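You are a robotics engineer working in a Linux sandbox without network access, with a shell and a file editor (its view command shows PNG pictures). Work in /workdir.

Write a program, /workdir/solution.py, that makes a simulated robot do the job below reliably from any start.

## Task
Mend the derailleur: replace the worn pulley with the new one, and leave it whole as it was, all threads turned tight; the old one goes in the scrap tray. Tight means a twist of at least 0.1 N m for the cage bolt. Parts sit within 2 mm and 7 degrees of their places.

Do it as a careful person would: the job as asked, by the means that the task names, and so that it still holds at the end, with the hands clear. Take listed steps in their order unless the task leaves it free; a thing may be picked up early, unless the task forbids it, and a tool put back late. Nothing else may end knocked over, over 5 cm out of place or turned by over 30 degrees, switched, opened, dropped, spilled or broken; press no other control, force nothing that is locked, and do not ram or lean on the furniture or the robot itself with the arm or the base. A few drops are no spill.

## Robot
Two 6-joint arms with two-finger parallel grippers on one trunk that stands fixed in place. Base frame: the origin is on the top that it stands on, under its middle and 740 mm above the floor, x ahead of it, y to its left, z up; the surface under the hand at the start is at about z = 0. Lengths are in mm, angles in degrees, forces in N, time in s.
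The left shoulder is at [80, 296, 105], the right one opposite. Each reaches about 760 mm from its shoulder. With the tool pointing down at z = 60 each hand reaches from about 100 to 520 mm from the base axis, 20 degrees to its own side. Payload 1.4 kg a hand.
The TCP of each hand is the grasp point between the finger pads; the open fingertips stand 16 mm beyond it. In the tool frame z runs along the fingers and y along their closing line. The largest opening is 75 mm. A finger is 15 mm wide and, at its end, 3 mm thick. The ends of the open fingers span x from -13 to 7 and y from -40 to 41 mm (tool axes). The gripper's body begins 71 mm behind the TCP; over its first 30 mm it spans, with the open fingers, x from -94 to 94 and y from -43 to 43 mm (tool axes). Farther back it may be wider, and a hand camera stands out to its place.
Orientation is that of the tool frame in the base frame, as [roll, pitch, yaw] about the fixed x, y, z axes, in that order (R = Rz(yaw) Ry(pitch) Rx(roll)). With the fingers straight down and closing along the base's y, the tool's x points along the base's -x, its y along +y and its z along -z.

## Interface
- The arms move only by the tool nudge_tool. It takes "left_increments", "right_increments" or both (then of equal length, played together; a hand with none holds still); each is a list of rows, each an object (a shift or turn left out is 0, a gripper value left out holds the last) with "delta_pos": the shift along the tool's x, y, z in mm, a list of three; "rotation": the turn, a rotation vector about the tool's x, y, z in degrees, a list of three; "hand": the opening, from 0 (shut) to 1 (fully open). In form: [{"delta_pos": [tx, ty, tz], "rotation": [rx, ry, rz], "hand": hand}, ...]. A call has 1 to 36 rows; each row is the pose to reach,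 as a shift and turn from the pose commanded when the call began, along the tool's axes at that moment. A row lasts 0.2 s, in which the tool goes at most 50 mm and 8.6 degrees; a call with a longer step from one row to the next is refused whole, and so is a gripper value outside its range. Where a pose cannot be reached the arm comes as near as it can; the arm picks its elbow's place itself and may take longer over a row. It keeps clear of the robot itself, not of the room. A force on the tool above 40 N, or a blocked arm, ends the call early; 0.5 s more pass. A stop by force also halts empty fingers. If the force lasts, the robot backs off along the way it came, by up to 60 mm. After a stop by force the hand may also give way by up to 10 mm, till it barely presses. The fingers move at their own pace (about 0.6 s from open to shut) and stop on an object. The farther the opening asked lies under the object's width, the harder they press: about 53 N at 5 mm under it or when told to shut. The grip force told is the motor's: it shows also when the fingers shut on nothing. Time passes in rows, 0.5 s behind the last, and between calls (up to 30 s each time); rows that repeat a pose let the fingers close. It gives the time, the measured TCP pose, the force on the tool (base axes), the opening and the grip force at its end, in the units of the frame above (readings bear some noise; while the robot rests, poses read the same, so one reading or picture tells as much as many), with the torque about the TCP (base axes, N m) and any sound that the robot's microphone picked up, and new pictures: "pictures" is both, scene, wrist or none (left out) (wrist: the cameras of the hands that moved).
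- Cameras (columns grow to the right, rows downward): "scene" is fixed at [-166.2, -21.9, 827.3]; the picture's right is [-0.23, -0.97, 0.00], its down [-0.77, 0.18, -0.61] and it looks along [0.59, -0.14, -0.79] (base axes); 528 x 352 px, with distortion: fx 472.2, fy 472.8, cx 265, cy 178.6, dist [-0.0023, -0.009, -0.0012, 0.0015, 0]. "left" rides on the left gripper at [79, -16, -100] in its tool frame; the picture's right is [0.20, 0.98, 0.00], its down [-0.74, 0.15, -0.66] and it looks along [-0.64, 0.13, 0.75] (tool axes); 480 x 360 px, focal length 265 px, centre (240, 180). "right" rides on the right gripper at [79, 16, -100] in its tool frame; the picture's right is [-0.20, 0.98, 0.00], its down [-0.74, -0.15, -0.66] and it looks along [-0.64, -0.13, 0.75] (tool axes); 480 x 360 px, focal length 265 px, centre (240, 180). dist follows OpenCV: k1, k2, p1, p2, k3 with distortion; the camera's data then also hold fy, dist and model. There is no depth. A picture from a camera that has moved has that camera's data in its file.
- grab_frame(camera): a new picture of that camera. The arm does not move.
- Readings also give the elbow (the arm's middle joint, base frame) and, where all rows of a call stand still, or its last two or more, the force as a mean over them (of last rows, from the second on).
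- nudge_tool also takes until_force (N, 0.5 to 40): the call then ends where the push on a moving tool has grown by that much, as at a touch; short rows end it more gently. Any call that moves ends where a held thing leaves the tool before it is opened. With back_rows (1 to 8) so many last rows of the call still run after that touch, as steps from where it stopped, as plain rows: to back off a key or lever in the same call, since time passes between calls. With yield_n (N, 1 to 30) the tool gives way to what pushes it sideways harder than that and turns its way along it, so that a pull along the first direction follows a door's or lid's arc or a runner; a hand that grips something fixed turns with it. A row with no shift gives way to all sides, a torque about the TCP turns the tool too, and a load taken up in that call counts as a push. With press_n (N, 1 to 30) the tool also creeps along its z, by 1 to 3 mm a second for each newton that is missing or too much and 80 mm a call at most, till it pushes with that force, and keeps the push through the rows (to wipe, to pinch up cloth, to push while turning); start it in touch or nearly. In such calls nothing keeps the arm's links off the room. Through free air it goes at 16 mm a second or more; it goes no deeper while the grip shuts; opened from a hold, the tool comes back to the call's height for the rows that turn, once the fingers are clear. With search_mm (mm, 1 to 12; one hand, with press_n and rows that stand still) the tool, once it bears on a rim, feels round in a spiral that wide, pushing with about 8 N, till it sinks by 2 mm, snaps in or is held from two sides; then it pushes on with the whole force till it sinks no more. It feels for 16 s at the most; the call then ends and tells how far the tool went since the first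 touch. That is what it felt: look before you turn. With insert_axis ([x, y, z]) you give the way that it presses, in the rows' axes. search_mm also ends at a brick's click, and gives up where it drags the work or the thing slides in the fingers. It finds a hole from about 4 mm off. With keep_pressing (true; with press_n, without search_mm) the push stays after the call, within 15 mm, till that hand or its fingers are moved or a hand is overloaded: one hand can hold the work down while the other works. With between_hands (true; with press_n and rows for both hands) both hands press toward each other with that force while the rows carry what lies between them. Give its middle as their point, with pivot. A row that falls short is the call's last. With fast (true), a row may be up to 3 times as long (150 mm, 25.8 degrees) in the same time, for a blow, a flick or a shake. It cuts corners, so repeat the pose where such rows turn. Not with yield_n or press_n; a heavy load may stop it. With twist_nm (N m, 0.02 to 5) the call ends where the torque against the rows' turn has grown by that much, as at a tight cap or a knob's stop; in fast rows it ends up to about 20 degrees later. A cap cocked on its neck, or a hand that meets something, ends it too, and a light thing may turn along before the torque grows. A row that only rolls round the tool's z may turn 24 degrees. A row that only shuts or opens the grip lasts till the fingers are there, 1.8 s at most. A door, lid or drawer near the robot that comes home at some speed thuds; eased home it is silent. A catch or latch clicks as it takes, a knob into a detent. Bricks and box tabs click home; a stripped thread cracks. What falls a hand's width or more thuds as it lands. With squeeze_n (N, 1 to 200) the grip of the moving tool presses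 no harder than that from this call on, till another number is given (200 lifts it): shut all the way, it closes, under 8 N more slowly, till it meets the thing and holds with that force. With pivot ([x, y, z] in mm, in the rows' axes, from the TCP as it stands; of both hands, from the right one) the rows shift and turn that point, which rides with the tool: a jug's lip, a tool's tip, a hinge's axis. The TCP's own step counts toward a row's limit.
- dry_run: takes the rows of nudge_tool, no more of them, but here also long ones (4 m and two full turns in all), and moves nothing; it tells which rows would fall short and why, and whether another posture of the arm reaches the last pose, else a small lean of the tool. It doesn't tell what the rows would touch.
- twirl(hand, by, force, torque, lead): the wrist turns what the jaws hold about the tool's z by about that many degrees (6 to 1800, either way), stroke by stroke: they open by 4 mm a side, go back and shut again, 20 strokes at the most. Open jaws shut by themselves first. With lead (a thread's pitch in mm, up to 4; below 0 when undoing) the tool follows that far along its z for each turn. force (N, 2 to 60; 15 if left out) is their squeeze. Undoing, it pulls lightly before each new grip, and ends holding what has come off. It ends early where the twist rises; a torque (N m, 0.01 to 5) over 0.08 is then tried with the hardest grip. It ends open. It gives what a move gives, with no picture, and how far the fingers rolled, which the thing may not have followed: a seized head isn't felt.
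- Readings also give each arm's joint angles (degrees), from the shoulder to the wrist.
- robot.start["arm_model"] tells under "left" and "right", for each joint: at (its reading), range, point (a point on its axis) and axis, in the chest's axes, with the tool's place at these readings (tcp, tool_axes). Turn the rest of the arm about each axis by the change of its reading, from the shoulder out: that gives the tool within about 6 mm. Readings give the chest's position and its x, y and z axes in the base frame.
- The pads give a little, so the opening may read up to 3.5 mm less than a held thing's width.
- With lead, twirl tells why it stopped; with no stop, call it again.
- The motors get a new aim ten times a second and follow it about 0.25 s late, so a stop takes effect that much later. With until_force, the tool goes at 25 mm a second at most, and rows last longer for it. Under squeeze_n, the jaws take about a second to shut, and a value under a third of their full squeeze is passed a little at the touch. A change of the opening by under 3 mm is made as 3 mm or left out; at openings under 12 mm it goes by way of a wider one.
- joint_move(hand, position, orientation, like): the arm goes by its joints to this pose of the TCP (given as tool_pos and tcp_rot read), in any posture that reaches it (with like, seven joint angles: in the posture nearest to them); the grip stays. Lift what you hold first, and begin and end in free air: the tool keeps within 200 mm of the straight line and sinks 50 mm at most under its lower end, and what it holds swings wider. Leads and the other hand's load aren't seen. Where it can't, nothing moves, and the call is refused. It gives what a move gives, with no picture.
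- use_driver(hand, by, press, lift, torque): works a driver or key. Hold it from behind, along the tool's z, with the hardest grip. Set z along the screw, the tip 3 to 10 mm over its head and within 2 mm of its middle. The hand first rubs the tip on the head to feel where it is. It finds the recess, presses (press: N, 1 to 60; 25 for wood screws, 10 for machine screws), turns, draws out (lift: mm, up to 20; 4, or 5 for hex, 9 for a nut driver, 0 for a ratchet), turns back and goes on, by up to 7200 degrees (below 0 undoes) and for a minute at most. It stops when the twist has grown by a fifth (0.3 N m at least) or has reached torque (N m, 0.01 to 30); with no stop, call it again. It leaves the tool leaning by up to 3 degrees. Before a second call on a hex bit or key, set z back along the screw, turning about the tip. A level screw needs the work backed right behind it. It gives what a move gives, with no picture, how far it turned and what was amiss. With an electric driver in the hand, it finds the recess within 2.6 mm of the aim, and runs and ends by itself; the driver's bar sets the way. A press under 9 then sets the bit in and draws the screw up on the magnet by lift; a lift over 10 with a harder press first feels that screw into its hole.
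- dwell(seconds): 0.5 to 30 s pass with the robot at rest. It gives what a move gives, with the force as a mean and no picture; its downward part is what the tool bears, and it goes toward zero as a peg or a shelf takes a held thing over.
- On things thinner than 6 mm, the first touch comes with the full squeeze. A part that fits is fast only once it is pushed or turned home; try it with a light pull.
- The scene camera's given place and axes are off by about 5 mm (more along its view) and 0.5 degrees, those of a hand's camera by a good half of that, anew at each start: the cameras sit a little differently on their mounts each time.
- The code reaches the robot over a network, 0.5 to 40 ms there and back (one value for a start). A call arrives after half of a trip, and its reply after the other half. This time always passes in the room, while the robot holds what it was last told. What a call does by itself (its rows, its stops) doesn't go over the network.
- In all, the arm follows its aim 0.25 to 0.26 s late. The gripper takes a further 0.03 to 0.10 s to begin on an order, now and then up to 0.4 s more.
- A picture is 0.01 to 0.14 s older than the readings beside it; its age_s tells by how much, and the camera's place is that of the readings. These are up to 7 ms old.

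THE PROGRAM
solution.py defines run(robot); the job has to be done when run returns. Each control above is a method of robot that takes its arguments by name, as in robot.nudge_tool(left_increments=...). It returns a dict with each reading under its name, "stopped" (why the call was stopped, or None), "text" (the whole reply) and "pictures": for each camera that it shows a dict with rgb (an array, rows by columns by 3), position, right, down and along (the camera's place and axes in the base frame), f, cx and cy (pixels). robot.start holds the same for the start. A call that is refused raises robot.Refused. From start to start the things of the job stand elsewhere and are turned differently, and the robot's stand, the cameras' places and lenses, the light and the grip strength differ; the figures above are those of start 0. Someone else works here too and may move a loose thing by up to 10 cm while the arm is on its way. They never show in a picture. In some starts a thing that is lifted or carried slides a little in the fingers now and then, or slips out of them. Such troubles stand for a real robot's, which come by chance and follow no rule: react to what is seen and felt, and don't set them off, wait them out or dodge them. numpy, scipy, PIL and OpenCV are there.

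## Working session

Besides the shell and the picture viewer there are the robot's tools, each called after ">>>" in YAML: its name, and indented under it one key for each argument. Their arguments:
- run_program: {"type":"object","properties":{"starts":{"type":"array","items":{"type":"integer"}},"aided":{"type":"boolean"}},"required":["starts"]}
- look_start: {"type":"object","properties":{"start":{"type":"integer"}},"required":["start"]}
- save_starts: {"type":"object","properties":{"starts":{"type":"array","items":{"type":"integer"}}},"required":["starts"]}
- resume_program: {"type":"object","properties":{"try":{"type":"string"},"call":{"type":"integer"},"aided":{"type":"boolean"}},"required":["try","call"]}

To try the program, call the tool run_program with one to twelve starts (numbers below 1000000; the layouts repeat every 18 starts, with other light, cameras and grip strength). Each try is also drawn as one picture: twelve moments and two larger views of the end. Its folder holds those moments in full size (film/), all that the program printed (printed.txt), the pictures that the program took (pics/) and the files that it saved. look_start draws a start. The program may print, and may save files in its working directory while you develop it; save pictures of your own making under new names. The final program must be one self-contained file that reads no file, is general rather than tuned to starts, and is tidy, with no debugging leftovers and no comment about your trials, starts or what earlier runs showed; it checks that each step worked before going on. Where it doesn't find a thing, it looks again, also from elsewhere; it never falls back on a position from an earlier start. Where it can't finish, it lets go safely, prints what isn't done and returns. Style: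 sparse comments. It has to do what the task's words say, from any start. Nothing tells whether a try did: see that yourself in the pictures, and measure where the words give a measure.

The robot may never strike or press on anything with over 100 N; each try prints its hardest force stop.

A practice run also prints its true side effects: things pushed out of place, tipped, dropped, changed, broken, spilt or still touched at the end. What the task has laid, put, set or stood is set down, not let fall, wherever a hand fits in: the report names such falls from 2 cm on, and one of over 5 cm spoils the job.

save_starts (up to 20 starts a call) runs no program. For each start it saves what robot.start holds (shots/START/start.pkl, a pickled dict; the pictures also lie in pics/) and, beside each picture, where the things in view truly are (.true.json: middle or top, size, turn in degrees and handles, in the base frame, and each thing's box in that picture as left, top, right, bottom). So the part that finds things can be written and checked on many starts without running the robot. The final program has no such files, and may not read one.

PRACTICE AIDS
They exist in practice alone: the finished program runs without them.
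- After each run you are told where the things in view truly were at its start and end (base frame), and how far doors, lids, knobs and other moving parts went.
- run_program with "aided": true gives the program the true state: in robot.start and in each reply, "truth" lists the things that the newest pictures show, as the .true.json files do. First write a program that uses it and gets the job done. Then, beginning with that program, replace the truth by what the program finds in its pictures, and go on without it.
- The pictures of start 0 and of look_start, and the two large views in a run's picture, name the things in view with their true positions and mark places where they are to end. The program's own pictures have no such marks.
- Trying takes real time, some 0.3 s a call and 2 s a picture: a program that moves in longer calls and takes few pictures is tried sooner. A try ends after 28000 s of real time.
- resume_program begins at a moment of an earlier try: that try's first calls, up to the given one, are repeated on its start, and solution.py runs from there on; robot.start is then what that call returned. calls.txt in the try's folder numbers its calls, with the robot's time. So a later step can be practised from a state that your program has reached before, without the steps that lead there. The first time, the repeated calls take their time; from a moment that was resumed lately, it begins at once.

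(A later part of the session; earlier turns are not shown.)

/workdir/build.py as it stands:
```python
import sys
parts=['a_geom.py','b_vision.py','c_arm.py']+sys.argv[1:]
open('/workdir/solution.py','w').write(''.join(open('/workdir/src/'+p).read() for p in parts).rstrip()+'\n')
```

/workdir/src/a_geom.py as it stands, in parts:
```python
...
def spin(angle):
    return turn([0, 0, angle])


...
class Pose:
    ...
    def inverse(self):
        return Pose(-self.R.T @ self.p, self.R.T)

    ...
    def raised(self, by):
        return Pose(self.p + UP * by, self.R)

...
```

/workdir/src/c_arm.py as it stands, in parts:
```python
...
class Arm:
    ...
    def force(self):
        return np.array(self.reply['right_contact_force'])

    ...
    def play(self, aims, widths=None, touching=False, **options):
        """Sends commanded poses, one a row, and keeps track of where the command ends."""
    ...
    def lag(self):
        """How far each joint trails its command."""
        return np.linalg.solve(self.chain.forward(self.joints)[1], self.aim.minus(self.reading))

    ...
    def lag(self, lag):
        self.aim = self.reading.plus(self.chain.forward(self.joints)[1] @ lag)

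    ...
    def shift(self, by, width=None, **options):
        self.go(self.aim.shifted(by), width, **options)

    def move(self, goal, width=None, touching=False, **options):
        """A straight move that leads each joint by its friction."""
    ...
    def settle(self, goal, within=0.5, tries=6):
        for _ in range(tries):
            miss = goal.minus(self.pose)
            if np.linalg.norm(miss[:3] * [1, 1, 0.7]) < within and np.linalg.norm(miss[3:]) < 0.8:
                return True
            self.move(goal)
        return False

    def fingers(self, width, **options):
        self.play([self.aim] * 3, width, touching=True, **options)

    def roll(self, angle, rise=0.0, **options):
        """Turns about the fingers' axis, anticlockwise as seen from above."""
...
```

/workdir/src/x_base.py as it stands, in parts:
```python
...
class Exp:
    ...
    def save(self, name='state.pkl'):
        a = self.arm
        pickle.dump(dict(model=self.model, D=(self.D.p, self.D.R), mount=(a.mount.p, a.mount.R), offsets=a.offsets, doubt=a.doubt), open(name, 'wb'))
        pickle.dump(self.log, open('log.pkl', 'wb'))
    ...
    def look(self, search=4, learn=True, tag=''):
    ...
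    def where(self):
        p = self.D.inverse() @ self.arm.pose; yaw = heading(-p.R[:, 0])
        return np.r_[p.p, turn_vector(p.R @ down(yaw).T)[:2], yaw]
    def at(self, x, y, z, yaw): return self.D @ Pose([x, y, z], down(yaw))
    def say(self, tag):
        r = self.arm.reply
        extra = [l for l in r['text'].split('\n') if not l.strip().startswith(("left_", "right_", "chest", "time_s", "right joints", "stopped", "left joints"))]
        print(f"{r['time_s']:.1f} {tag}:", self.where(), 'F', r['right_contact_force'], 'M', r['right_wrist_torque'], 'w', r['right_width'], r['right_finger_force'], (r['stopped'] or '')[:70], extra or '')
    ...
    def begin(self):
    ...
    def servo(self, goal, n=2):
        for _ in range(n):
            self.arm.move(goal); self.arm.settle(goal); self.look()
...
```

```bash
cd /workdir; grep -v "^left_\|^chest" runs/017_start1/printed.txt | cut -c1-190 | head -60
```

```text
  look 0 : n 65 share 0.71 corr [-0.32  0.33  0.26  0.04 -0.03 -0.05] sd [0.07 0.11 0.19] at [  1.76   0.02  80.92  -0.05   0.07 179.63]
  look 1 : n 67 share 0.74 corr [-0.44  0.81 -0.41  0.06  0.04  0.05] sd [0.07 0.11 0.18] at [  -0.69   -0.91   78.22    0.31   -0.4  -179.88]
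[161.0]
1248.4 press: [  -0.95    1.15   76.      0.12    0.01 -179.98] F [0.0, 0.8, 5.5] M [0.01, 0.08, 0.0] w 21.1 0.0  
1249.7 grip: [  -0.77    0.27   76.22    0.52   -0.1  -179.88] F [-1.1, 0.5, 3.2] M [-0.08, -0.08, 0.01] w 11.8 52.0  
[77.0]
0 yaw [  0.21   0.09  76.15   0.71  -0.54 102.62] lag [-0.2   0.85  0.5  -0.43 -0.11  0.54] M [0.12, -0.03, 0.04] F [-0.3  0.1  5.1] w 11.8 [74.0]
time_s: 1254.2
right_tool_pos: [339.6, -203.5, 91.3]
right_tcp_rot: [-179.6, 0.8, -125.1]
right_contact_force: [-0.3, 0.1, 5.1]
right_mean force: [0.28, 0.72, 4.01]
right_wrist_torque: [0.12, -0.03, 0.04]
right_width: 11.8
right_finger_force: 51.7
right_joint angles: [23.5, 12.7, 0.0, 97.9, 68.5, 89.9, -31.5]
right_elbow: [131.9, -269.1, 362.9]
right joints allow a turn about the tool's z of: [160.0, -90.0]
1 yaw [ 0.24 -0.   76.14  0.8  -0.58 99.72] lag [-0.21  0.94  0.4  -0.33 -0.1   0.63] M [0.1, -0.05, 0.04] F [-0.1 -0.1  3.6] w 11.8 [71.0]
2 yaw [ 0.23 -0.09 76.24  0.68 -0.74 96.42] lag [-0.29  0.87  0.5  -0.4  -0.29  0.26] M [-0.01, 0.09, 0.0] F [-0.6  0.4  4.3] w 11.8 [68.0]
3 yaw [ 0.13 -0.14 76.22  0.65 -0.58 93.52] lag [-0.24  0.79  0.6  -0.5  -0.14  0.4 ] M [0.13, -0.05, 0.07] F [-0.1  0.4  4.1] w 11.8 [65.0]
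4 yaw [ 0.07 -0.32 76.21  0.63 -0.63 90.62] lag [-0.28  0.81  0.57 -0.49 -0.18  0.46] M [0.11, -0.06, 0.07] F [-0.6  0.6  4.7] w 11.8 [62.0]
5 yaw [ 0.17 -0.41 76.09  0.73 -0.48 87.52] lag [-0.16  0.82  0.55 -0.45  0.01  0.48] M [-0.08, 0.13, 0.01] F [ 0.  -0.6  4.6] w 11.8 [59.0]
6 yaw [ 0.1  -0.46 76.09  0.71 -0.52 84.72] lag [-0.22  0.82  0.55 -0.44 -0.03  0.62] M [0.04, -0.05, 0.07] F [-0.1  0.5  3.8] w 11.8 [56.0]
7 yaw [-0.04 -0.58 76.08  0.7  -0.57 81.52] lag [-0.24  0.83  0.54 -0.43 -0.08  0.4 ] M [0.09, -0.04, 0.07] F [ 0.3 -0.9  3.6] w 11.8 [53.0]
8 yaw [-0.04 -0.64 76.06  0.63 -0.4  78.63] lag [-0.18  0.69  0.7  -0.58  0.06  0.56] M [-0.03, 0.11, 0.06] F [0.7 0.9 4.4] w 11.8 [50.0]
9 yaw [ 0.02 -0.81 76.15  0.62 -0.44 76.02] lag [-0.23  0.71  0.69 -0.59  0.03  0.91] M [0.06, -0.07, 0.04] F [1.  0.9 3.8] w 11.8 [48.0]
10 yaw [-0.08 -0.91 76.03  0.71 -0.2  72.72] lag [-0.07  0.68  0.72 -0.6   0.3   0.77] M [0.0, 0.06, 0.08] F [0.  0.3 2.9] w 11.8 [45.0]
11 yaw [-0.21 -1.03 76.02  0.43 -0.13 69.62] lag [-0.1   0.41  1.01 -0.9   0.24  0.65] M [0.03, -0.14, 0.06] F [-1.   0.6  2.5] w 11.8 [42.0]
12 yaw [-0.32 -1.06 76.01  0.43 -0.16 66.72] lag [-0.14  0.41  1.   -0.88  0.22  0.71] M [-0.08, 0.16, 0.1] F [0.5 1.4 3.2] w 11.8 [39.0]
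13 yaw [-0.37 -1.19 76.    0.35 -0.15 63.82] lag [-0.16  0.33  1.09 -0.96  0.21  0.78] M [0.03, -0.07, 0.1] F [-0.7 -0.5  2.7] w 11.8 [36.0]
14 yaw [-0.56 -1.25 76.1   0.48 -0.14 60.92] lag [-0.16  0.46  0.97 -0.85  0.28  0.88] M [-0.01, -0.09, 0.09] F [0.3 0.6 3.2] w 11.8 [33.0]
15 yaw [-0.7  -1.31 76.28  0.41 -0.13 57.72] lag [-0.16  0.38  1.1  -0.97  0.26  0.68] M [-0.01, -0.03, 0.12] F [0.7 0.6 3.1] w 11.8 [31.0]
16 yaw [-0.83 -1.29 76.28  0.55 -0.13 55.02] lag [-0.18  0.49  0.98 -0.83  0.33  0.96] M [-0.01, -0.1, 0.09] F [0.8 1.3 4.5] w 11.8 [28.0]
17 yaw [-0.74 -1.24 76.27  0.55 -0.17 52.02] lag [-0.19  0.46  1.02 -0.81  0.3   0.96] M [-0.05, 0.01, 0.12] F [0.2 0.9 5. ] w 11.8 [25.0]
18 yaw [-0.85 -1.14 76.26  0.69 -0.06 49.22] lag [-0.14  0.48  0.99 -0.74  0.47  1.2 ] M [-0.05, -0.08, 0.08] F [1.1 0.2 5.2] w 11.8 [22.0]
19 yaw [-0.88 -1.16 76.25  0.7   0.03 45.92] lag [-0.05  0.44  1.03 -0.77  0.56  0.99] M [-0.07, 0.17, 0.09] F [0.6 0.5 3.9] w 11.8 [19.0]
20 yaw [-1.87 -1.84 76.14  0.85 -0.03 42.92] lag [-0.12  0.8   0.57 -0.51  0.59  0.92] M [-0.04, 0.01, 0.08] F [0.1 0.5 3.8] w 11.8 [16.0]
21 yaw [-1.84 -1.79 76.14  0.56 -0.19 39.82] lag [-0.26  0.6   0.82 -0.72  0.31  0.69] M [-0.02, 0.15, 0.1] F [-1.4  0.7  4. ] w 11.8 [13.0]
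22 yaw [-1.6  -1.5  76.14  0.58 -0.09 36.92] lag [-0.19  0.46  0.98 -0.76  0.41  0.85] M [-0.07, -0.09, 0.13] F [-0.5 -0.1  3.9] w 11.8 [11.0]
23 yaw [-2.19 -1.68 76.13  0.45 -0.1  33.82] lag [-0.28  0.43  1.   -0.86  0.34  0.66] M [-0.02, 0.14, 0.1] F [0.9 1.2 4.5] w 11.8 [8.0]
24 yaw [-2.55 -1.64 76.02  0.58  0.04 30.62] lag [-0.2   0.49  0.88 -0.76  0.54  0.54] M [-0.04, 0.03, 0.12] F [-0.5 -0.4  4.9] w 11.8 [4.0]
25 yaw [-2.03 -1.07 76.01  0.76 -0.13 27.72] lag [-0.2   0.55  0.85 -0.53  0.49  0.64] M [-0.07, 0.0, 0.05] F [ 0.2 -0.1  3.2] w 11.8 [1.0]
26 yaw [-1.88 -1.04 76.11  0.81 -0.28 24.72] lag [-0.22  0.62  0.81 -0.45  0.39  0.62] M [-0.11, -0.12, 0.09] F [-0.3  0.8  5.1] w 11.8 [-2.0]
27 yaw [-1.3  -0.9  76.1   0.96 -0.16 22.02] lag [-0.07  0.54  0.89 -0.38  0.57  1.07] M [-0.09, -0.14, 0.07] F [1.  1.7 4.3] w 11.8 [-5.0]
28 yaw [-1.97 -0.92 76.19  1.05 -0.19 18.82] lag [-0.12  0.72  0.69 -0.26  0.59  0.82] M [-0.11, -0.09, 0.09] F [0.  0.7 3.1] w 11.8 [-7.0]
29 yaw [-2.25 -0.86 76.19  0.9  -0.09 15.82] lag [-0.14  0.54  0.88 -0.45  0.61  0.79] M [-0.03, 0.03, 0.1] F [-0.1  0.2  3.7] w 11.8 [-10.0]
[-10.0]
  look 2 : n 73 share 0.83 corr [ 0.09 -0.53  0.02 -0.24 -0.16 -0.04] sd [0.06 0.11 0.16] at [  1.24  -3.43  77.7   -0.18  -0.36 164.53]
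time_s: 1353.9
right_tool_pos: [341.2, -201.8, 94.3]
right_tcp_rot: [179.6, 0.4, -152.6]
right_contact_force: [-0.1, -0.4, -0.5]
right_mean force: [0.05, 0.14, 0.13]
right_wrist_torque: [0.01, -0.01, -0.01]
right_width: 13.8
right_finger_force: 0.0
right_joint angles: [20.1, 15.1, 0.0, 94.4, 70.2, 89.6, -7.4]
right_elbow: [142.9, -270.0, 359.8]
fingers rolled: 90.0
```

```bash
cd /workdir; awk '$2>1244 && $2<1256' runs/017_start1/calls.txt; tail -22 runs/017_start1/calls.txt; cat > src/x14.py <<'EOF'

def run(robot):
    X = Exp(robot, '/workdir/runs/016_start1/end.pkl'); a = X.arm
    X.present['bolt1'] = X.present['bolt0'] = X.present['worn'] = False; X.present['new'] = True
    def yaw():
        r = robot.grab_frame(camera='right')
        return [(t['yaw']) for t in r['truth'] if t['name'] == 'cage bolt' and abs(X.D.inverse()(t['centre'])[0]) < 5]
    def steps(n, by, tag, truth=True):
        for k in range(n):
            ms = []; lags = []
            for j in range(5):
                a.play([a.aim @ Pose(R=spin(by / 5))], touching=True)
                ms.append(a.reply['right_wrist_torque'][2]); lags.append(a.lag[5])
            extra = [l for l in a.reply['text'].split('\n') if 'sound' in l or 'heard' in l or 'crack' in l]
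            print(tag, k, 'yaw', X.where().round(1), 'lag %.2f' % np.mean(lags), 'M %.3f' % np.mean(ms), ms, 'Fz', a.force[2], 'w', a.width, yaw() if truth else '', extra)
    X.look()
    g = X.at(0, 0, 77, 180); a.move(g); a.settle(g, 0.7, 3)
    a.fingers(0, squeeze_n=30); a.roll(-230, -0.5, touching=True); a.fingers(21); a.shift([0, 0, 3]); a.roll(230); X.look(); print(yaw())
    steps(3, 10, 'air', False); a.roll(30)
    g = X.at(0, 0, 78, 180); a.move(g); a.settle(g, 0.5, 3); a.move(g.raised(-7), pace=2, touching=True); X.say('press')
    a.fingers(15)
    steps(3, 10, 'plate', False); a.roll(30, touching=True)
    a.fingers(0, squeeze_n=200); X.say('grip')
    steps(15, 15, 'turn')
    for _ in range(2):
        a.fingers(21); a.shift([0, 0, 8]); print(yaw())
        a.roll(225); X.look()
        g = X.at(0, 0, 78, 180); a.move(g); a.settle(g, 0.5, 3); a.move(g.raised(-7), pace=2, touching=True); X.say('press')
        a.fingers(0, squeeze_n=200); X.say('grip')
        steps(15, 15, 'turn')
EOF
python3 build.py x_base.py x14.py
```

```text
958 1245.4 s nudge_tool
959 1245.4 s grab_frame
960 1245.4 s grab_frame
961 1246.2 s nudge_tool
962 1246.9 s nudge_tool
963 1248.4 s nudge_tool
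964 1249.7 s nudge_tool
965 1251.2 s nudge_tool
966 1251.2 s grab_frame
967 1254.2 s nudge_tool
968 1254.2 s grab_frame
1018 1327.2 s grab_frame
1019 1330.1 s nudge_tool
1020 1330.1 s grab_frame
1021 1333.1 s nudge_tool
1022 1333.1 s grab_frame
1023 1336.0 s nudge_tool
1024 1336.0 s grab_frame
1025 1338.9 s nudge_tool
1026 1338.9 s grab_frame
1027 1340.2 s nudge_tool
1028 1341.0 s nudge_tool
1029 1341.0 s grab_frame
1030 1343.3 s nudge_tool
1031 1343.3 s grab_frame
1032 1344.0 s nudge_tool
1033 1344.7 s nudge_tool
1034 1345.5 s nudge_tool
1035 1346.2 s nudge_tool
1036 1353.9 s twirl
1037 1353.9 s grab_frame
1038 1368.0 s twirl
1039 1368.0 s grab_frame
```

>>> resume_program:
  try: "runs/016_start1"
  call: 950
  aided: true

```text
start 1: the program ran to its end; ended at 1459 s after 337 calls; force stops 0; side effects: mech bolt is still touched; picture: runs/018_start1/film.png
truly, at the start (base frame, mm): guide pulley middle [341.0, -203.0, 67.0], turned -45.0 degrees; new pulley middle [360.0, -281.0, 5.0], turned -11.0 degrees; cage plate middle [366.0, -228.0, 80.0], turned -45.0 degrees; cage bolt middle [341.0, -202.0, 75.0], turned -45.0 degrees; cage bolt middle [392.0, -253.0, 75.0], turned -45.0 degrees; worn pulley middle [392.0, -254.0, 67.0], turned -45.0 degrees; scrap tray top [225.0, -30.0, 4.0], turned -45.0 degrees; derailleur parts board middle [564.0, -419.0, 26.0], turned -66.0 degrees; hex driver middle [629.0, -467.0, 84.0], turned -66.0 degrees; scrap tray middle [225.0, -30.0, 13.0], turned -45.0 degrees; derailleur leaflet middle [567.0, 33.0, 133.0], turned -36.0 degrees
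truly, at the end (base frame, mm): guide pulley middle [341.0, -203.0, 67.0], turned -45.0 degrees; new pulley middle [392.0, -252.0, 67.0], turned 98.0 degrees; cage plate middle [366.0, -228.0, 80.0], turned -45.0 degrees; cage bolt middle [341.0, -202.0, 75.0], turned 24.0 degrees; cage bolt middle [392.0, -253.0, 79.0], turned 65.0 degrees; worn pulley middle [224.0, -29.0, 9.0], turned 65.0 degrees; scrap tray top [225.0, -30.0, 4.0], turned -45.0 degrees; scrap tray middle [225.0, -30.0, 13.0], turned -45.0 degrees; derailleur parts board middle [564.0, -419.0, 26.0], turned -66.0 degrees; derailleur leaflet middle [567.0, 33.0, 133.0], turned -36.0 degrees; hex driver middle [629.0, -467.0, 84.0], turned -66.0 degrees
4.3] lag 0.29 M 0.028 [0.01, 0.04, 0.03, 0.05, 0.01] Fz 0.4 w 0.0 [24.0] []
turn 13 yaw [  4.2 -10.7  77.4  -1.2  -2.2 -28.9] lag 0.52 M 0.032 [0.04, 0.01, 0.01, 0.04, 0.06] Fz 0.6 w 0.0 [24.0] []
turn 14 yaw [  6.2 -11.1  77.4  -1.3  -2.2 -44.5] lag 0.64 M 0.010 [0.04, 0.0, -0.01, 0.01, 0.01] Fz -0.2 w 0.0 [24.0] []
[24.0]
  look 3 : n 81 share 0.76 corr [-0.13  0.06  0.19 -0.   -0.01  0.07] sd [0.05 0.08 0.16] at [   4.45   -9.09   85.67   -0.68   -2.44 -179.74]
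1402.7 press: [  -0.49    0.24   76.93    0.6    -0.4  -179.96] F [-1.0, 0.6, 4.3] M [0.01, 0.12, 0.01] w 21.1 0.1  
1404.0 grip: [   0.86   -0.18   76.73    0.59   -0.69 -179.95] F [-0.2, 1.1, 1.0] M [-0.11, -0.03, -0.1] w 11.8 52.3  
turn 0 yaw [  3.5  -0.9  76.5   0.5  -0.9 165.8] lag 0.67 M 0.090 [0.04, 0.09, 0.13, 0.1, 0.09] Fz 3.2 w 12.2 [25.0] []
turn 1 yaw [  5.3  -2.5  78.4   0.1  -1.8 151.2] lag 0.71 M 0.072 [0.05, 0.02, -0.02, 0.09, 0.22] Fz 3.4 w 6.1 [24.0] []
turn 2 yaw [  8.2  -9.1  79.6  -0.7  -2.4 135.3] lag 0.81 M 0.082 [0.13, 0.14, 0.15, -0.02, 0.01] Fz 0.3 w 0.0 [24.0] []
turn 3 yaw [  7.5  -9.3  79.4  -0.6  -2.  120.4] lag 0.40 M 0.022 [0.04, 0.03, 0.01, 0.0, 0.03] Fz -0.9 w 0.0 [24.0] []
turn 4 yaw [  7.1  -9.5  79.6  -1.   -2.3 105.5] lag 0.31 M 0.000 [-0.03, 0.02, -0.01, 0.02, 0.0] Fz 0.4 w 0.0 [24.0] []
turn 5 yaw [ 8.6 -8.9 79.1 -0.6 -2.1 90.4] lag 0.44 M 0.040 [0.06, 0.06, 0.01, 0.04, 0.03] Fz -0.5 w 0.0 [24.0] []
turn 6 yaw [  7.9 -10.   79.   -0.6  -2.1  75.3] lag 0.54 M 0.014 [0.02, 0.01, 0.04, -0.01, 0.01] Fz 0.7 w 0.0 [24.0] []
turn 7 yaw [ 7.2 -9.9 78.8 -0.6 -2.1 60.6] lag 0.55 M 0.024 [0.0, 0.07, 0.02, 0.01, 0.02] Fz 0.7 w 0.0 [24.0] []
turn 8 yaw [  7.7 -10.3  78.4  -0.9  -2.1  45.8] lag 0.56 M 0.020 [0.04, 0.02, 0.01, 0.05, -0.02] Fz 0.1 w 0.0 [24.0] []
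turn 9 yaw [  7.4 -10.5  77.7  -1.   -1.9  30.5] lag 0.62 M 0.024 [0.02, 0.04, 0.0, 0.02, 0.04] Fz -0.5 w 0.0 [24.0] []
turn 10 yaw [  7.  -10.4  77.4  -0.9  -1.9  15.5] lag 0.65 M 0.022 [0.01, 0.02, 0.01, 0.03, 0.04] Fz 0.6 w 0.0 [24.0] []
turn 11 yaw [  7.5 -11.   77.7  -0.7  -1.9   0.6] lag 0.79 M 0.014 [0.03, 0.0, 0.03, 0.0, 0.01] Fz -0.2 w 0.0 [24.0] []
turn 12 yaw [  6.4 -11.1  78.6  -0.8  -2.  -14.3] lag 0.84 M 0.014 [0.01, 0.0, 0.01, 0.01, 0.04] Fz -0.2 w 0.0 [24.0] []
turn 13 yaw [  5.5 -11.6  78.   -1.   -1.9 -29.3] lag 0.84 M 0.008 [0.02, 0.0, 0.01, 0.01, 0.0] Fz 0.1 w 0.0 [24.0] []
turn 14 yaw [  5.  -10.7  78.7  -0.8  -2.  -44.6] lag 0.92 M 0.020 [0.0, 0.04, 0.01, 0.06, -0.01] Fz 1.1 w 0.0 [24.0] []
```

```bash
cd /workdir; cut -c1-190 runs/018_start1/printed.txt
```

```text
  look 0 : n 65 share 0.71 corr [-0.23  0.44  0.24  0.04 -0.04 -0.05] sd [0.07 0.11 0.19] at [  1.75   0.03  80.9   -0.04   0.06 179.62]
  look 1 : n 69 share 0.77 corr [-0.21  0.39 -0.16  0.   -0.05 -0.01] sd [0.07 0.11 0.18] at [ -0.45  -1.1   78.15   0.04  -0.19 179.95]
[161.0]
air 0 yaw [ -0.3  -2.6  78.4  -0.   -0.2 170.2] lag -0.04 M 0.008 [-0.01, -0.07, 0.04, 0.02, 0.06] Fz -0.2 w 21.1  []
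air 1 yaw [ -0.   -2.5  78.5   0.1  -0.2 160.2] lag -0.01 M 0.018 [0.03, 0.04, 0.02, -0.01, 0.01] Fz 0.0 w 21.1  []
air 2 yaw [  0.2  -2.5  78.3   0.2  -0.3 150.3] lag -0.08 M 0.012 [0.01, 0.03, 0.02, 0.02, -0.02] Fz -1.2 w 21.1  []
1259.4 press: [  0.34   0.11  76.58   0.64  -0.21 179.85] F [1.2, 1.5, 5.5] M [0.0, 0.06, -0.06] w 21.1 0.1  
plate 0 yaw [  1.4  -0.1  76.7   0.6  -0.7 170.6] lag 0.02 M 0.016 [0.05, 0.0, 0.04, -0.03, 0.02] Fz 2.8 w 15.0  []
plate 1 yaw [  2.5  -0.6  76.4   0.5  -1.  160.4] lag 0.01 M 0.022 [0.03, 0.01, 0.03, 0.03, 0.01] Fz 2.9 w 15.0  []
plate 2 yaw [  4.   -1.6  76.4   0.3  -1.3 150.1] lag 0.05 M 0.024 [0.01, 0.04, 0.03, 0.03, 0.01] Fz 2.6 w 15.0  []
1274.0 grip: [  2.7   -0.1   76.49   0.61  -0.81 179.76] F [-0.9, 0.3, 4.1] M [0.02, 0.04, 0.0] w 11.8 52.0  
turn 0 yaw [  2.6  -0.7  76.5   0.7  -0.7 165.5] lag 0.12 M 0.048 [0.03, 0.02, 0.09, 0.04, 0.06] Fz 3.2 w 11.8 [137.0] []
turn 1 yaw [  2.7  -0.9  76.6   0.5  -0.7 150.5] lag 0.23 M 0.038 [0.04, 0.05, 0.04, 0.01, 0.05] Fz 4.8 w 11.8 [122.0] []
turn 2 yaw [  2.4  -2.   76.2   0.3  -0.8 135.5] lag 0.04 M 0.032 [0.03, 0.05, 0.02, 0.02, 0.04] Fz 2.9 w 11.8 [106.0] []
turn 3 yaw [  2.   -2.6  76.3   0.3  -0.  120.5] lag 0.27 M 0.046 [0.04, 0.06, 0.04, 0.06, 0.03] Fz 2.8 w 11.8 [92.0] []
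turn 4 yaw [  1.5  -3.1  76.4   0.3  -0.3 105.6] lag 0.18 M 0.050 [0.04, 0.07, 0.06, 0.02, 0.06] Fz 3.0 w 11.8 [78.0] []
turn 5 yaw [ 0.8 -3.3 76.2  0.5 -0.2 90.7] lag 0.19 M 0.072 [0.09, 0.03, 0.09, 0.06, 0.09] Fz 3.5 w 11.8 [64.0] []
turn 6 yaw [-0.4 -4.3 76.5  0.4  0.3 75.8] lag 0.33 M 0.084 [0.06, 0.04, 0.11, 0.11, 0.1] Fz 3.6 w 11.8 [50.0] []
turn 7 yaw [-1.  -3.9 76.5  0.4  0.4 61.2] lag 0.49 M 0.120 [0.1, 0.07, 0.15, 0.16, 0.12] Fz 4.2 w 11.8 [36.0] []
turn 8 yaw [ 0.8 -0.7 76.4  1.3 -0.3 45.9] lag 0.54 M 0.134 [0.13, 0.13, 0.17, 0.13, 0.11] Fz 3.7 w 11.8 [24.0] []
turn 9 yaw [ 0.  -0.9 76.3  1.2 -0.1 29.6] lag -0.25 M 0.014 [0.1, 0.06, 0.05, -0.05, -0.09] Fz 3.4 w 11.8 [25.0] []
turn 10 yaw [-1.2 -1.2 76.5  1.6  0.2 16. ] lag 0.24 M 0.098 [-0.04, 0.08, 0.14, 0.12, 0.19] Fz 3.8 w 11.8 [23.0] []
turn 11 yaw [-0.1 -0.2 76.5  1.3 -0.3 -0.3] lag -0.03 M 0.020 [0.08, 0.08, 0.02, -0.04, -0.04] Fz 5.7 w 11.8 [23.0] []
turn 12 yaw [  2.1  -0.7  76.5   1.1  -0.7 -14.1] lag 0.13 M 0.068 [-0.01, 0.01, 0.14, 0.12, 0.08] Fz 2.0 w 11.8 [23.0] []
turn 13 yaw [ -0.   -0.1  76.3   1.4   0.2 -30.2] lag 0.07 M 0.002 [0.07, 0.03, 0.01, -0.04, -0.06] Fz 6.2 w 11.8 [25.0] []
turn 14 yaw [ -0.1   0.4  76.6   1.6   0.1 -44.5] lag 0.57 M 0.080 [-0.02, 0.07, 0.1, 0.13, 0.12] Fz 2.1 w 11.8 [23.0] []
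[23.0]
  look 2 : n 70 share 0.77 corr [ 0.09  0.2   0.1  -0.03  0.    0.09] sd [0.06 0.09 0.17] at [  0.75  -3.18  77.62  -0.12  -0.27 179.96]
1337.8 press: [  0.78   0.23  76.53   0.47  -0.4  179.86] F [0.1, 0.8, 5.6] M [0.0, 0.11, 0.04] w 20.8 0.1  
1339.1 grip: [  1.12   0.65  76.54   0.46  -0.6  179.76] F [0.4, 0.7, 4.1] M [-0.07, -0.01, -0.09] w 11.8 51.8  
turn 0 yaw [  3.1  -0.6  76.3   0.2  -0.8 165.9] lag 0.50 M 0.076 [0.01, 0.05, 0.13, 0.14, 0.05] Fz 3.3 w 12.2 [25.0] []
turn 1 yaw [  5.9  -2.8  78.4   0.   -1.8 151.4] lag 0.63 M 0.064 [0.05, 0.04, -0.03, 0.13, 0.13] Fz 4.2 w 6.1 [24.0] []
turn 2 yaw [ 10.   -7.8  78.8  -0.8  -2.8 135.7] lag 0.62 M 0.090 [0.16, 0.14, 0.13, 0.03, -0.01] Fz -0.4 w 0.0 [24.0] []
turn 3 yaw [  9.1  -7.9  79.4  -0.8  -2.5 121. ] lag 0.34 M 0.046 [0.05, 0.04, 0.06, 0.03, 0.05] Fz 0.2 w 0.0 [24.0] []
turn 4 yaw [  8.1  -9.2  78.5  -0.9  -2.4 105.6] lag 0.07 M -0.010 [-0.01, -0.05, 0.02, 0.01, -0.02] Fz 0.6 w 0.0 [24.0] []
turn 5 yaw [ 8.8 -8.8 79.  -0.9 -2.7 90.9] lag 0.25 M -0.002 [-0.02, 0.0, -0.01, -0.01, 0.03] Fz -1.2 w 0.0 [24.0] []
turn 6 yaw [ 8.8 -8.5 78.2 -0.6 -2.5 75.8] lag 0.31 M 0.006 [0.02, -0.01, 0.02, 0.01, -0.01] Fz -0.3 w 0.0 [24.0] []
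turn 7 yaw [ 8.4 -8.6 77.9 -0.8 -2.5 60.6] lag 0.29 M 0.028 [0.07, 0.03, 0.03, -0.01, 0.02] Fz 0.4 w 0.0 [24.0] []
turn 8 yaw [ 7.6 -8.4 77.1 -0.9 -2.5 45.7] lag 0.27 M 0.012 [0.04, -0.03, 0.0, 0.02, 0.03] Fz 0.4 w 0.0 [24.0] []
turn 9 yaw [ 7.5 -8.3 77.  -0.8 -2.4 30.8] lag 0.23 M 0.016 [0.02, 0.03, 0.02, 0.01, 0.0] Fz 0.6 w 0.0 [24.0] []
turn 10 yaw [ 7.3 -8.8 77.3 -0.5 -2.2 15.9] lag 0.38 M 0.032 [0.08, 0.02, 0.04, 0.05, -0.03] Fz 0.0 w 0.0 [24.0] []
turn 11 yaw [ 6.2 -8.8 77.7 -0.8 -2.3  0.7] lag 0.30 M 0.028 [0.04, 0.02, 0.03, 0.02, 0.03] Fz 0.3 w 0.0 [24.0] []
turn 12 yaw [  5.3  -9.9  77.6  -1.2  -2.4 -14.3] lag 0.29 M 0.028 [0.01, 0.04, 0.03, 0.05, 0.01] Fz 0.4 w 0.0 [24.0] []
turn 13 yaw [  4.2 -10.7  77.4  -1.2  -2.2 -28.9] lag 0.52 M 0.032 [0.04, 0.01, 0.01, 0.04, 0.06] Fz 0.6 w 0.0 [24.0] []
turn 14 yaw [  6.2 -11.1  77.4  -1.3  -2.2 -44.5] lag 0.64 M 0.010 [0.04, 0.0, -0.01, 0.01, 0.01] Fz -0.2 w 0.0 [24.0] []
[24.0]
  look 3 : n 81 share 0.76 corr [-0.13  0.06  0.19 -0.   -0.01  0.07] sd [0.05 0.08 0.16] at [   4.45   -9.09   85.67   -0.68   -2.44 -179.74]
1402.7 press: [  -0.49    0.24   76.93    0.6    -0.4  -179.96] F [-1.0, 0.6, 4.3] M [0.01, 0.12, 0.01] w 21.1 0.1  
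1404.0 grip: [   0.86   -0.18   76.73    0.59   -0.69 -179.95] F [-0.2, 1.1, 1.0] M [-0.11, -0.03, -0.1] w 11.8 52.3  
turn 0 yaw [  3.5  -0.9  76.5   0.5  -0.9 165.8] lag 0.67 M 0.090 [0.04, 0.09, 0.13, 0.1, 0.09] Fz 3.2 w 12.2 [25.0] []
turn 1 yaw [  5.3  -2.5  78.4   0.1  -1.8 151.2] lag 0.71 M 0.072 [0.05, 0.02, -0.02, 0.09, 0.22] Fz 3.4 w 6.1 [24.0] []
turn 2 yaw [  8.2  -9.1  79.6  -0.7  -2.4 135.3] lag 0.81 M 0.082 [0.13, 0.14, 0.15, -0.02, 0.01] Fz 0.3 w 0.0 [24.0] []
turn 3 yaw [  7.5  -9.3  79.4  -0.6  -2.  120.4] lag 0.40 M 0.022 [0.04, 0.03, 0.01, 0.0, 0.03] Fz -0.9 w 0.0 [24.0] []
turn 4 yaw [  7.1  -9.5  79.6  -1.   -2.3 105.5] lag 0.31 M 0.000 [-0.03, 0.02, -0.01, 0.02, 0.0] Fz 0.4 w 0.0 [24.0] []
turn 5 yaw [ 8.6 -8.9 79.1 -0.6 -2.1 90.4] lag 0.44 M 0.040 [0.06, 0.06, 0.01, 0.04, 0.03] Fz -0.5 w 0.0 [24.0] []
turn 6 yaw [  7.9 -10.   79.   -0.6  -2.1  75.3] lag 0.54 M 0.014 [0.02, 0.01, 0.04, -0.01, 0.01] Fz 0.7 w 0.0 [24.0] []
turn 7 yaw [ 7.2 -9.9 78.8 -0.6 -2.1 60.6] lag 0.55 M 0.024 [0.0, 0.07, 0.02, 0.01, 0.02] Fz 0.7 w 0.0 [24.0] []
turn 8 yaw [  7.7 -10.3  78.4  -0.9  -2.1  45.8] lag 0.56 M 0.020 [0.04, 0.02, 0.01, 0.05, -0.02] Fz 0.1 w 0.0 [24.0] []
turn 9 yaw [  7.4 -10.5  77.7  -1.   -1.9  30.5] lag 0.62 M 0.024 [0.02, 0.04, 0.0, 0.02, 0.04] Fz -0.5 w 0.0 [24.0] []
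turn 10 yaw [  7.  -10.4  77.4  -0.9  -1.9  15.5] lag 0.65 M 0.022 [0.01, 0.02, 0.01, 0.03, 0.04] Fz 0.6 w 0.0 [24.0] []
turn 11 yaw [  7.5 -11.   77.7  -0.7  -1.9   0.6] lag 0.79 M 0.014 [0.03, 0.0, 0.03, 0.0, 0.01] Fz -0.2 w 0.0 [24.0] []
turn 12 yaw [  6.4 -11.1  78.6  -0.8  -2.  -14.3] lag 0.84 M 0.014 [0.01, 0.0, 0.01, 0.01, 0.04] Fz -0.2 w 0.0 [24.0] []
turn 13 yaw [  5.5 -11.6  78.   -1.   -1.9 -29.3] lag 0.84 M 0.008 [0.02, 0.0, 0.01, 0.01, 0.0] Fz 0.1 w 0.0 [24.0] []
turn 14 yaw [  5.  -10.7  78.7  -0.8  -2.  -44.6] lag 0.92 M 0.020 [0.0, 0.04, 0.01, 0.06, -0.01] Fz 1.1 w 0.0 [24.0] []
```

```bash
cd /workdir; grep -h "truth cage bolt" runs/005_start1/printed.txt runs/006_start1/printed.txt runs/009_start1/printed.txt | head -60 | cut -c1-80 | paste - - ; grep -ho "w [0-9.]* 5[0-9]\.[0-9]\|w [0-9.]* [346][0-9]\.[0-9]" runs/003_start0/printed.txt runs/004_start3/printed.txt runs/007_start8/printed.txt | head; cat > src/x15.py <<'EOF'

def run(robot):
    X = Exp(robot); a = X.arm; X.begin(); X.save('begin.pkl')
    X.present['bolt0'] = False
    def yaw():
        r = robot.grab_frame(camera='right')
        return [(t['yaw']) for t in r['truth'] if t['name'] == 'cage bolt' and abs(X.D.inverse()(t['centre'])[0]) < 5]
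    def steps(n, by, tag, truth=True, m=5):
        for k in range(n):
            ms = []; lags = []
            for j in range(m):
                a.roll(by / m, touching=True)
                ms.append(a.reply['right_wrist_torque'][2]); lags.append(a.lag[5])
            extra = [l for l in a.reply['text'].split('\n') if 'sound' in l or 'heard' in l or 'crack' in l]
            print(tag, k, 'yaw', X.where().round(1), 'lag %.2f' % np.mean(lags), 'M %.3f' % np.mean(ms), ms, 'Fz', a.force[2], 'w', a.width, yaw() if truth else '', extra)
    a.move(X.at(0, 0, 100, 30), 21); X.servo(X.at(0, 0, 84, 30), 2)
    g = X.at(0, 0, 78, 30); a.move(g); a.settle(g, 0.4, 5); a.move(g.raised(-9), pace=2, touching=True); X.say('press')
    a.fingers(0, squeeze_n=200); X.say('grip'); print(yaw())
    steps(14, 10, 'undo')
    steps(21, -10, 'do')
    steps(14, 10, 'undo')
EOF
python3 build.py x_base.py x15.py
```

```text
   truth cage bolt [-0.71  0.71 75.  ] -45.0 0 [68.0, 81.0]	   truth cage bolt [71.42  0.71 75.  ] -45.0 0 [68.0, 81.0]
   truth cage bolt [-0.71  0.71 75.  ] -45.0 0 [68.0, 81.0]	   truth cage bolt [71.42  0.71 76.  ] 63.0 0 [69.0, 82.0]
   truth cage bolt [-0.71  0.71 75.  ] -45.0 0 [68.0, 81.0]	   truth cage bolt [71.42  0.71 76.  ] 61.0 0 [70.0, 83.0]
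   truth cage bolt [-0.71  0.71 75.  ] -45.0 0 [68.0, 81.0]	   truth cage bolt [71.42  0.71 78.  ] -120.0 0 [71.0, 84.0]
   truth cage bolt [-0.71  0.71 75.  ] -45.0 0 [68.0, 81.0]	   truth cage bolt [71.42  0.71 78.  ] 80.0 0 [72.0, 85.0]
   truth cage bolt [-0.71  0.71 75.  ] -45.0 0 [68.0, 81.0]	   truth cage bolt [71.42  0.71 79.  ] -72.0 0 [72.0, 85.0]
   truth cage bolt [-0.71  0.71 75.  ] -45.0 0 [68.0, 81.0]	   truth cage bolt [71.42  0.71 79.  ] 135.0 0 [73.0, 86.0]
   truth cage bolt [-0.71  0.71 75.  ] -45.0 0 [68.0, 81.0]	   truth cage bolt [71.42  0.71 79.  ] -41.0 0 [73.0, 86.0]
   truth cage bolt [-0.71  0.71 75.  ] -45.0 0 [68.0, 81.0]	   truth cage bolt [71.42  0.71 80.  ] 169.0 3 [73.0, 87.0]
   truth cage bolt [-0.71  0.71 75.  ] -45.0 0 [68.0, 81.0]	   truth cage bolt [71.42  0.71 80.  ] 6.0 1 [73.0, 86.0]
   truth cage bolt [-0.71  0.71 75.  ] -45.0 0 [68.0, 81.0]	   truth cage bolt [71.42  0.71 80.  ] -145.0 1 [73.0, 86.0]
   truth cage bolt [-0.71  0.71 75.  ] -45.0 0 [68.0, 81.0]	   truth cage bolt [71.42  0.71 80.  ] 65.0 0 [73.0, 86.0]
   truth cage bolt [-0.71  0.71 75.  ] 164.0 0 [69.0, 82.0]	   truth cage bolt [71.42  0.71 79.  ] 65.0 0 [73.0, 86.0]
   truth cage bolt [-0.71  0.71 77.  ] 21.0 0 [71.0, 84.0]	   truth cage bolt [71.42  0.71 79.  ] 65.0 0 [73.0, 86.0]
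   truth cage bolt [-0.71  0.71 79.  ] -130.0 0 [73.0, 86.0]	   truth cage bolt [71.42  0.71 79.  ] 65.0 0 [73.0, 86.0]
   truth cage bolt [-0.71  0.71 79.  ] 62.0 0 [73.0, 86.0]	   truth cage bolt [71.42  0.71 79.  ] 65.0 0 [73.0, 86.0]
   truth cage bolt [-0.71  0.71 79.  ] 62.0 0 [73.0, 86.0]	   truth cage bolt [71.42  0.71 79.  ] 65.0 0 [73.0, 86.0]
```

>>> run_program:
  starts: [1]
  aided: true

```text
start 1: the program ran to its end; ended at 248 s after 319 calls; force stops 0; side effects: mech plate is still touched; picture: runs/019_start1/film.png
truly, at the start (base frame, mm): guide pulley middle [341.0, -203.0, 67.0], turned -45.0 degrees; new pulley middle [360.0, -281.0, 5.0], turned -11.0 degrees; cage plate middle [366.0, -228.0, 80.0], turned -45.0 degrees; cage bolt middle [341.0, -202.0, 75.0], turned -45.0 degrees; cage bolt middle [392.0, -253.0, 75.0], turned -45.0 degrees; worn pulley middle [392.0, -254.0, 67.0], turned -45.0 degrees; scrap tray top [225.0, -30.0, 4.0], turned -45.0 degrees; derailleur parts board middle [564.0, -419.0, 26.0], turned -66.0 degrees; hex driver middle [629.0, -467.0, 84.0], turned -66.0 degrees; scrap tray middle [225.0, -30.0, 13.0], turned -45.0 degrees; derailleur leaflet middle [567.0, 33.0, 133.0], turned -36.0 degrees
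truly, at the end (base frame, mm): guide pulley middle [341.0, -203.0, 67.0], turned -45.0 degrees; new pulley middle [360.0, -281.0, 5.0], turned -11.0 degrees; cage plate middle [366.0, -228.0, 80.0], turned -45.0 degrees; cage bolt middle [341.0, -202.0, 75.0], turned -101.0 degrees; cage bolt middle [392.0, -253.0, 75.0], turned -45.0 degrees; worn pulley middle [392.0, -254.0, 67.0], turned -45.0 degrees; scrap tray top [225.0, -30.0, 4.0], turned -45.0 degrees; scrap tray middle [225.0, -30.0, 13.0], turned -45.0 degrees; derailleur leaflet middle [567.0, 33.0, 133.0], turned -36.0 degrees; derailleur parts board middle [564.0, -419.0, 26.0], turned -66.0 degrees; hex driver middle [629.0, -467.0, 84.0], turned -66.0 degrees
0.11, 0.04] Fz 3.7 w 11.8 [-66.0] []
do 15 yaw [-1.6 -0.5 76.1  0.7  0.3 10.6] lag 0.90 M 0.110 [0.09, 0.13, 0.1, 0.11, 0.12] Fz 4.7 w 11.8 [-76.0] []
do 16 yaw [-1.5 -0.2 76.   0.8  0.2  0.7] lag 0.84 M 0.086 [0.12, 0.11, 0.02, 0.09, 0.09] Fz 5.0 w 11.8 [-85.0] []
do 17 yaw [ 0.9  0.3 75.9  0.8 -0.3 -9.5] lag 0.98 M 0.120 [0.09, 0.11, 0.1, 0.16, 0.14] Fz 6.2 w 11.8 [-95.0] []
do 18 yaw [ -4.3   1.4  75.9   1.1   1.2 -19.2] lag 0.90 M 0.108 [0.08, 0.12, 0.14, 0.11, 0.09] Fz 4.8 w 11.8 [-102.0] []
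do 19 yaw [ -4.5   3.1  76.2   1.5   1.3 -30. ] lag 0.66 M 0.054 [0.07, 0.1, 0.06, 0.04, 0.0] Fz 6.0 w 11.8 [-103.0] []
do 20 yaw [-10.    8.9  76.8   2.9   2.3 -39.2] lag -0.84 M -0.006 [-0.05, 0.0, -0.01, 0.0, 0.03] Fz 0.1 w 0.0 [-103.0] []
undo 0 yaw [-11.1   7.9  76.8   2.8   2.5 -29.4] lag -1.68 M -0.010 [0.0, -0.01, 0.0, -0.03, -0.01] Fz 0.6 w 0.0 [-103.0] []
undo 1 yaw [-10.4   8.7  76.7   2.9   2.6 -19.8] lag -1.60 M -0.014 [-0.02, -0.03, -0.01, -0.02, 0.01] Fz 1.0 w 0.0 [-103.0] []
undo 2 yaw [-10.1   8.9  76.7   3.    2.5  -9.7] lag -1.54 M -0.012 [0.02, -0.03, -0.04, 0.01, -0.02] Fz 0.1 w 0.0 [-103.0] []
undo 3 yaw [-10.1   8.6  77.3   2.6   2.    0.1] lag -1.77 M -0.016 [-0.04, -0.03, -0.01, 0.01, -0.01] Fz -1.3 w 0.0 [-102.0] []
undo 4 yaw [-9.8  7.6 76.6  2.6  2.1 10. ] lag -1.65 M -0.014 [-0.01, 0.0, 0.02, -0.03, -0.05] Fz 0.2 w 0.0 [-102.0] []
undo 5 yaw [-10.    7.4  77.    2.6   1.9  20.1] lag -1.64 M -0.038 [-0.02, -0.06, -0.05, 0.0, -0.06] Fz 0.1 w 0.0 [-102.0] []
undo 6 yaw [-9.2  7.5 76.4  2.3  2.  30.1] lag -1.68 M -0.008 [0.04, -0.05, -0.03, 0.0, 0.0] Fz -1.0 w 0.0 [-102.0] []
undo 7 yaw [-10.5   7.1  76.4   2.6   1.9  40. ] lag -1.70 M -0.002 [-0.01, 0.01, -0.03, 0.01, 0.01] Fz -1.0 w 0.0 [-102.0] []
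undo 8 yaw [-10.6   7.7  76.6   2.6   1.9  50.3] lag -1.74 M 0.004 [0.03, 0.0, -0.01, 0.02, -0.02] Fz -0.2 w 0.0 [-102.0] []
undo 9 yaw [-10.8   7.   76.4   2.6   2.   60.2] lag -1.69 M 0.004 [0.04, -0.02, 0.01, -0.02, 0.01] Fz 0.1 w 0.0 [-102.0] []
undo 10 yaw [-10.2   7.8  76.4   2.5   2.   70.2] lag -1.59 M -0.020 [-0.01, -0.03, -0.03, -0.03, 0.0] Fz 0.5 w 0.0 [-102.0] []
undo 11 yaw [-9.9  7.3 76.4  2.5  1.8 80.2] lag -1.69 M -0.008 [0.0, -0.01, -0.02, 0.02, -0.03] Fz 1.2 w 0.0 [-102.0] []
undo 12 yaw [-10.1   7.6  76.4   2.2   1.6  90.3] lag -1.68 M -0.004 [0.0, -0.01, 0.0, -0.04, 0.03] Fz 1.0 w 0.0 [-102.0] []
undo 13 yaw [-10.1   7.8  76.5   2.3   2.1 100. ] lag -1.84 M -0.008 [-0.01, -0.01, -0.01, 0.03, -0.04] Fz 0.5 w 0.0 [-101.0] []
```

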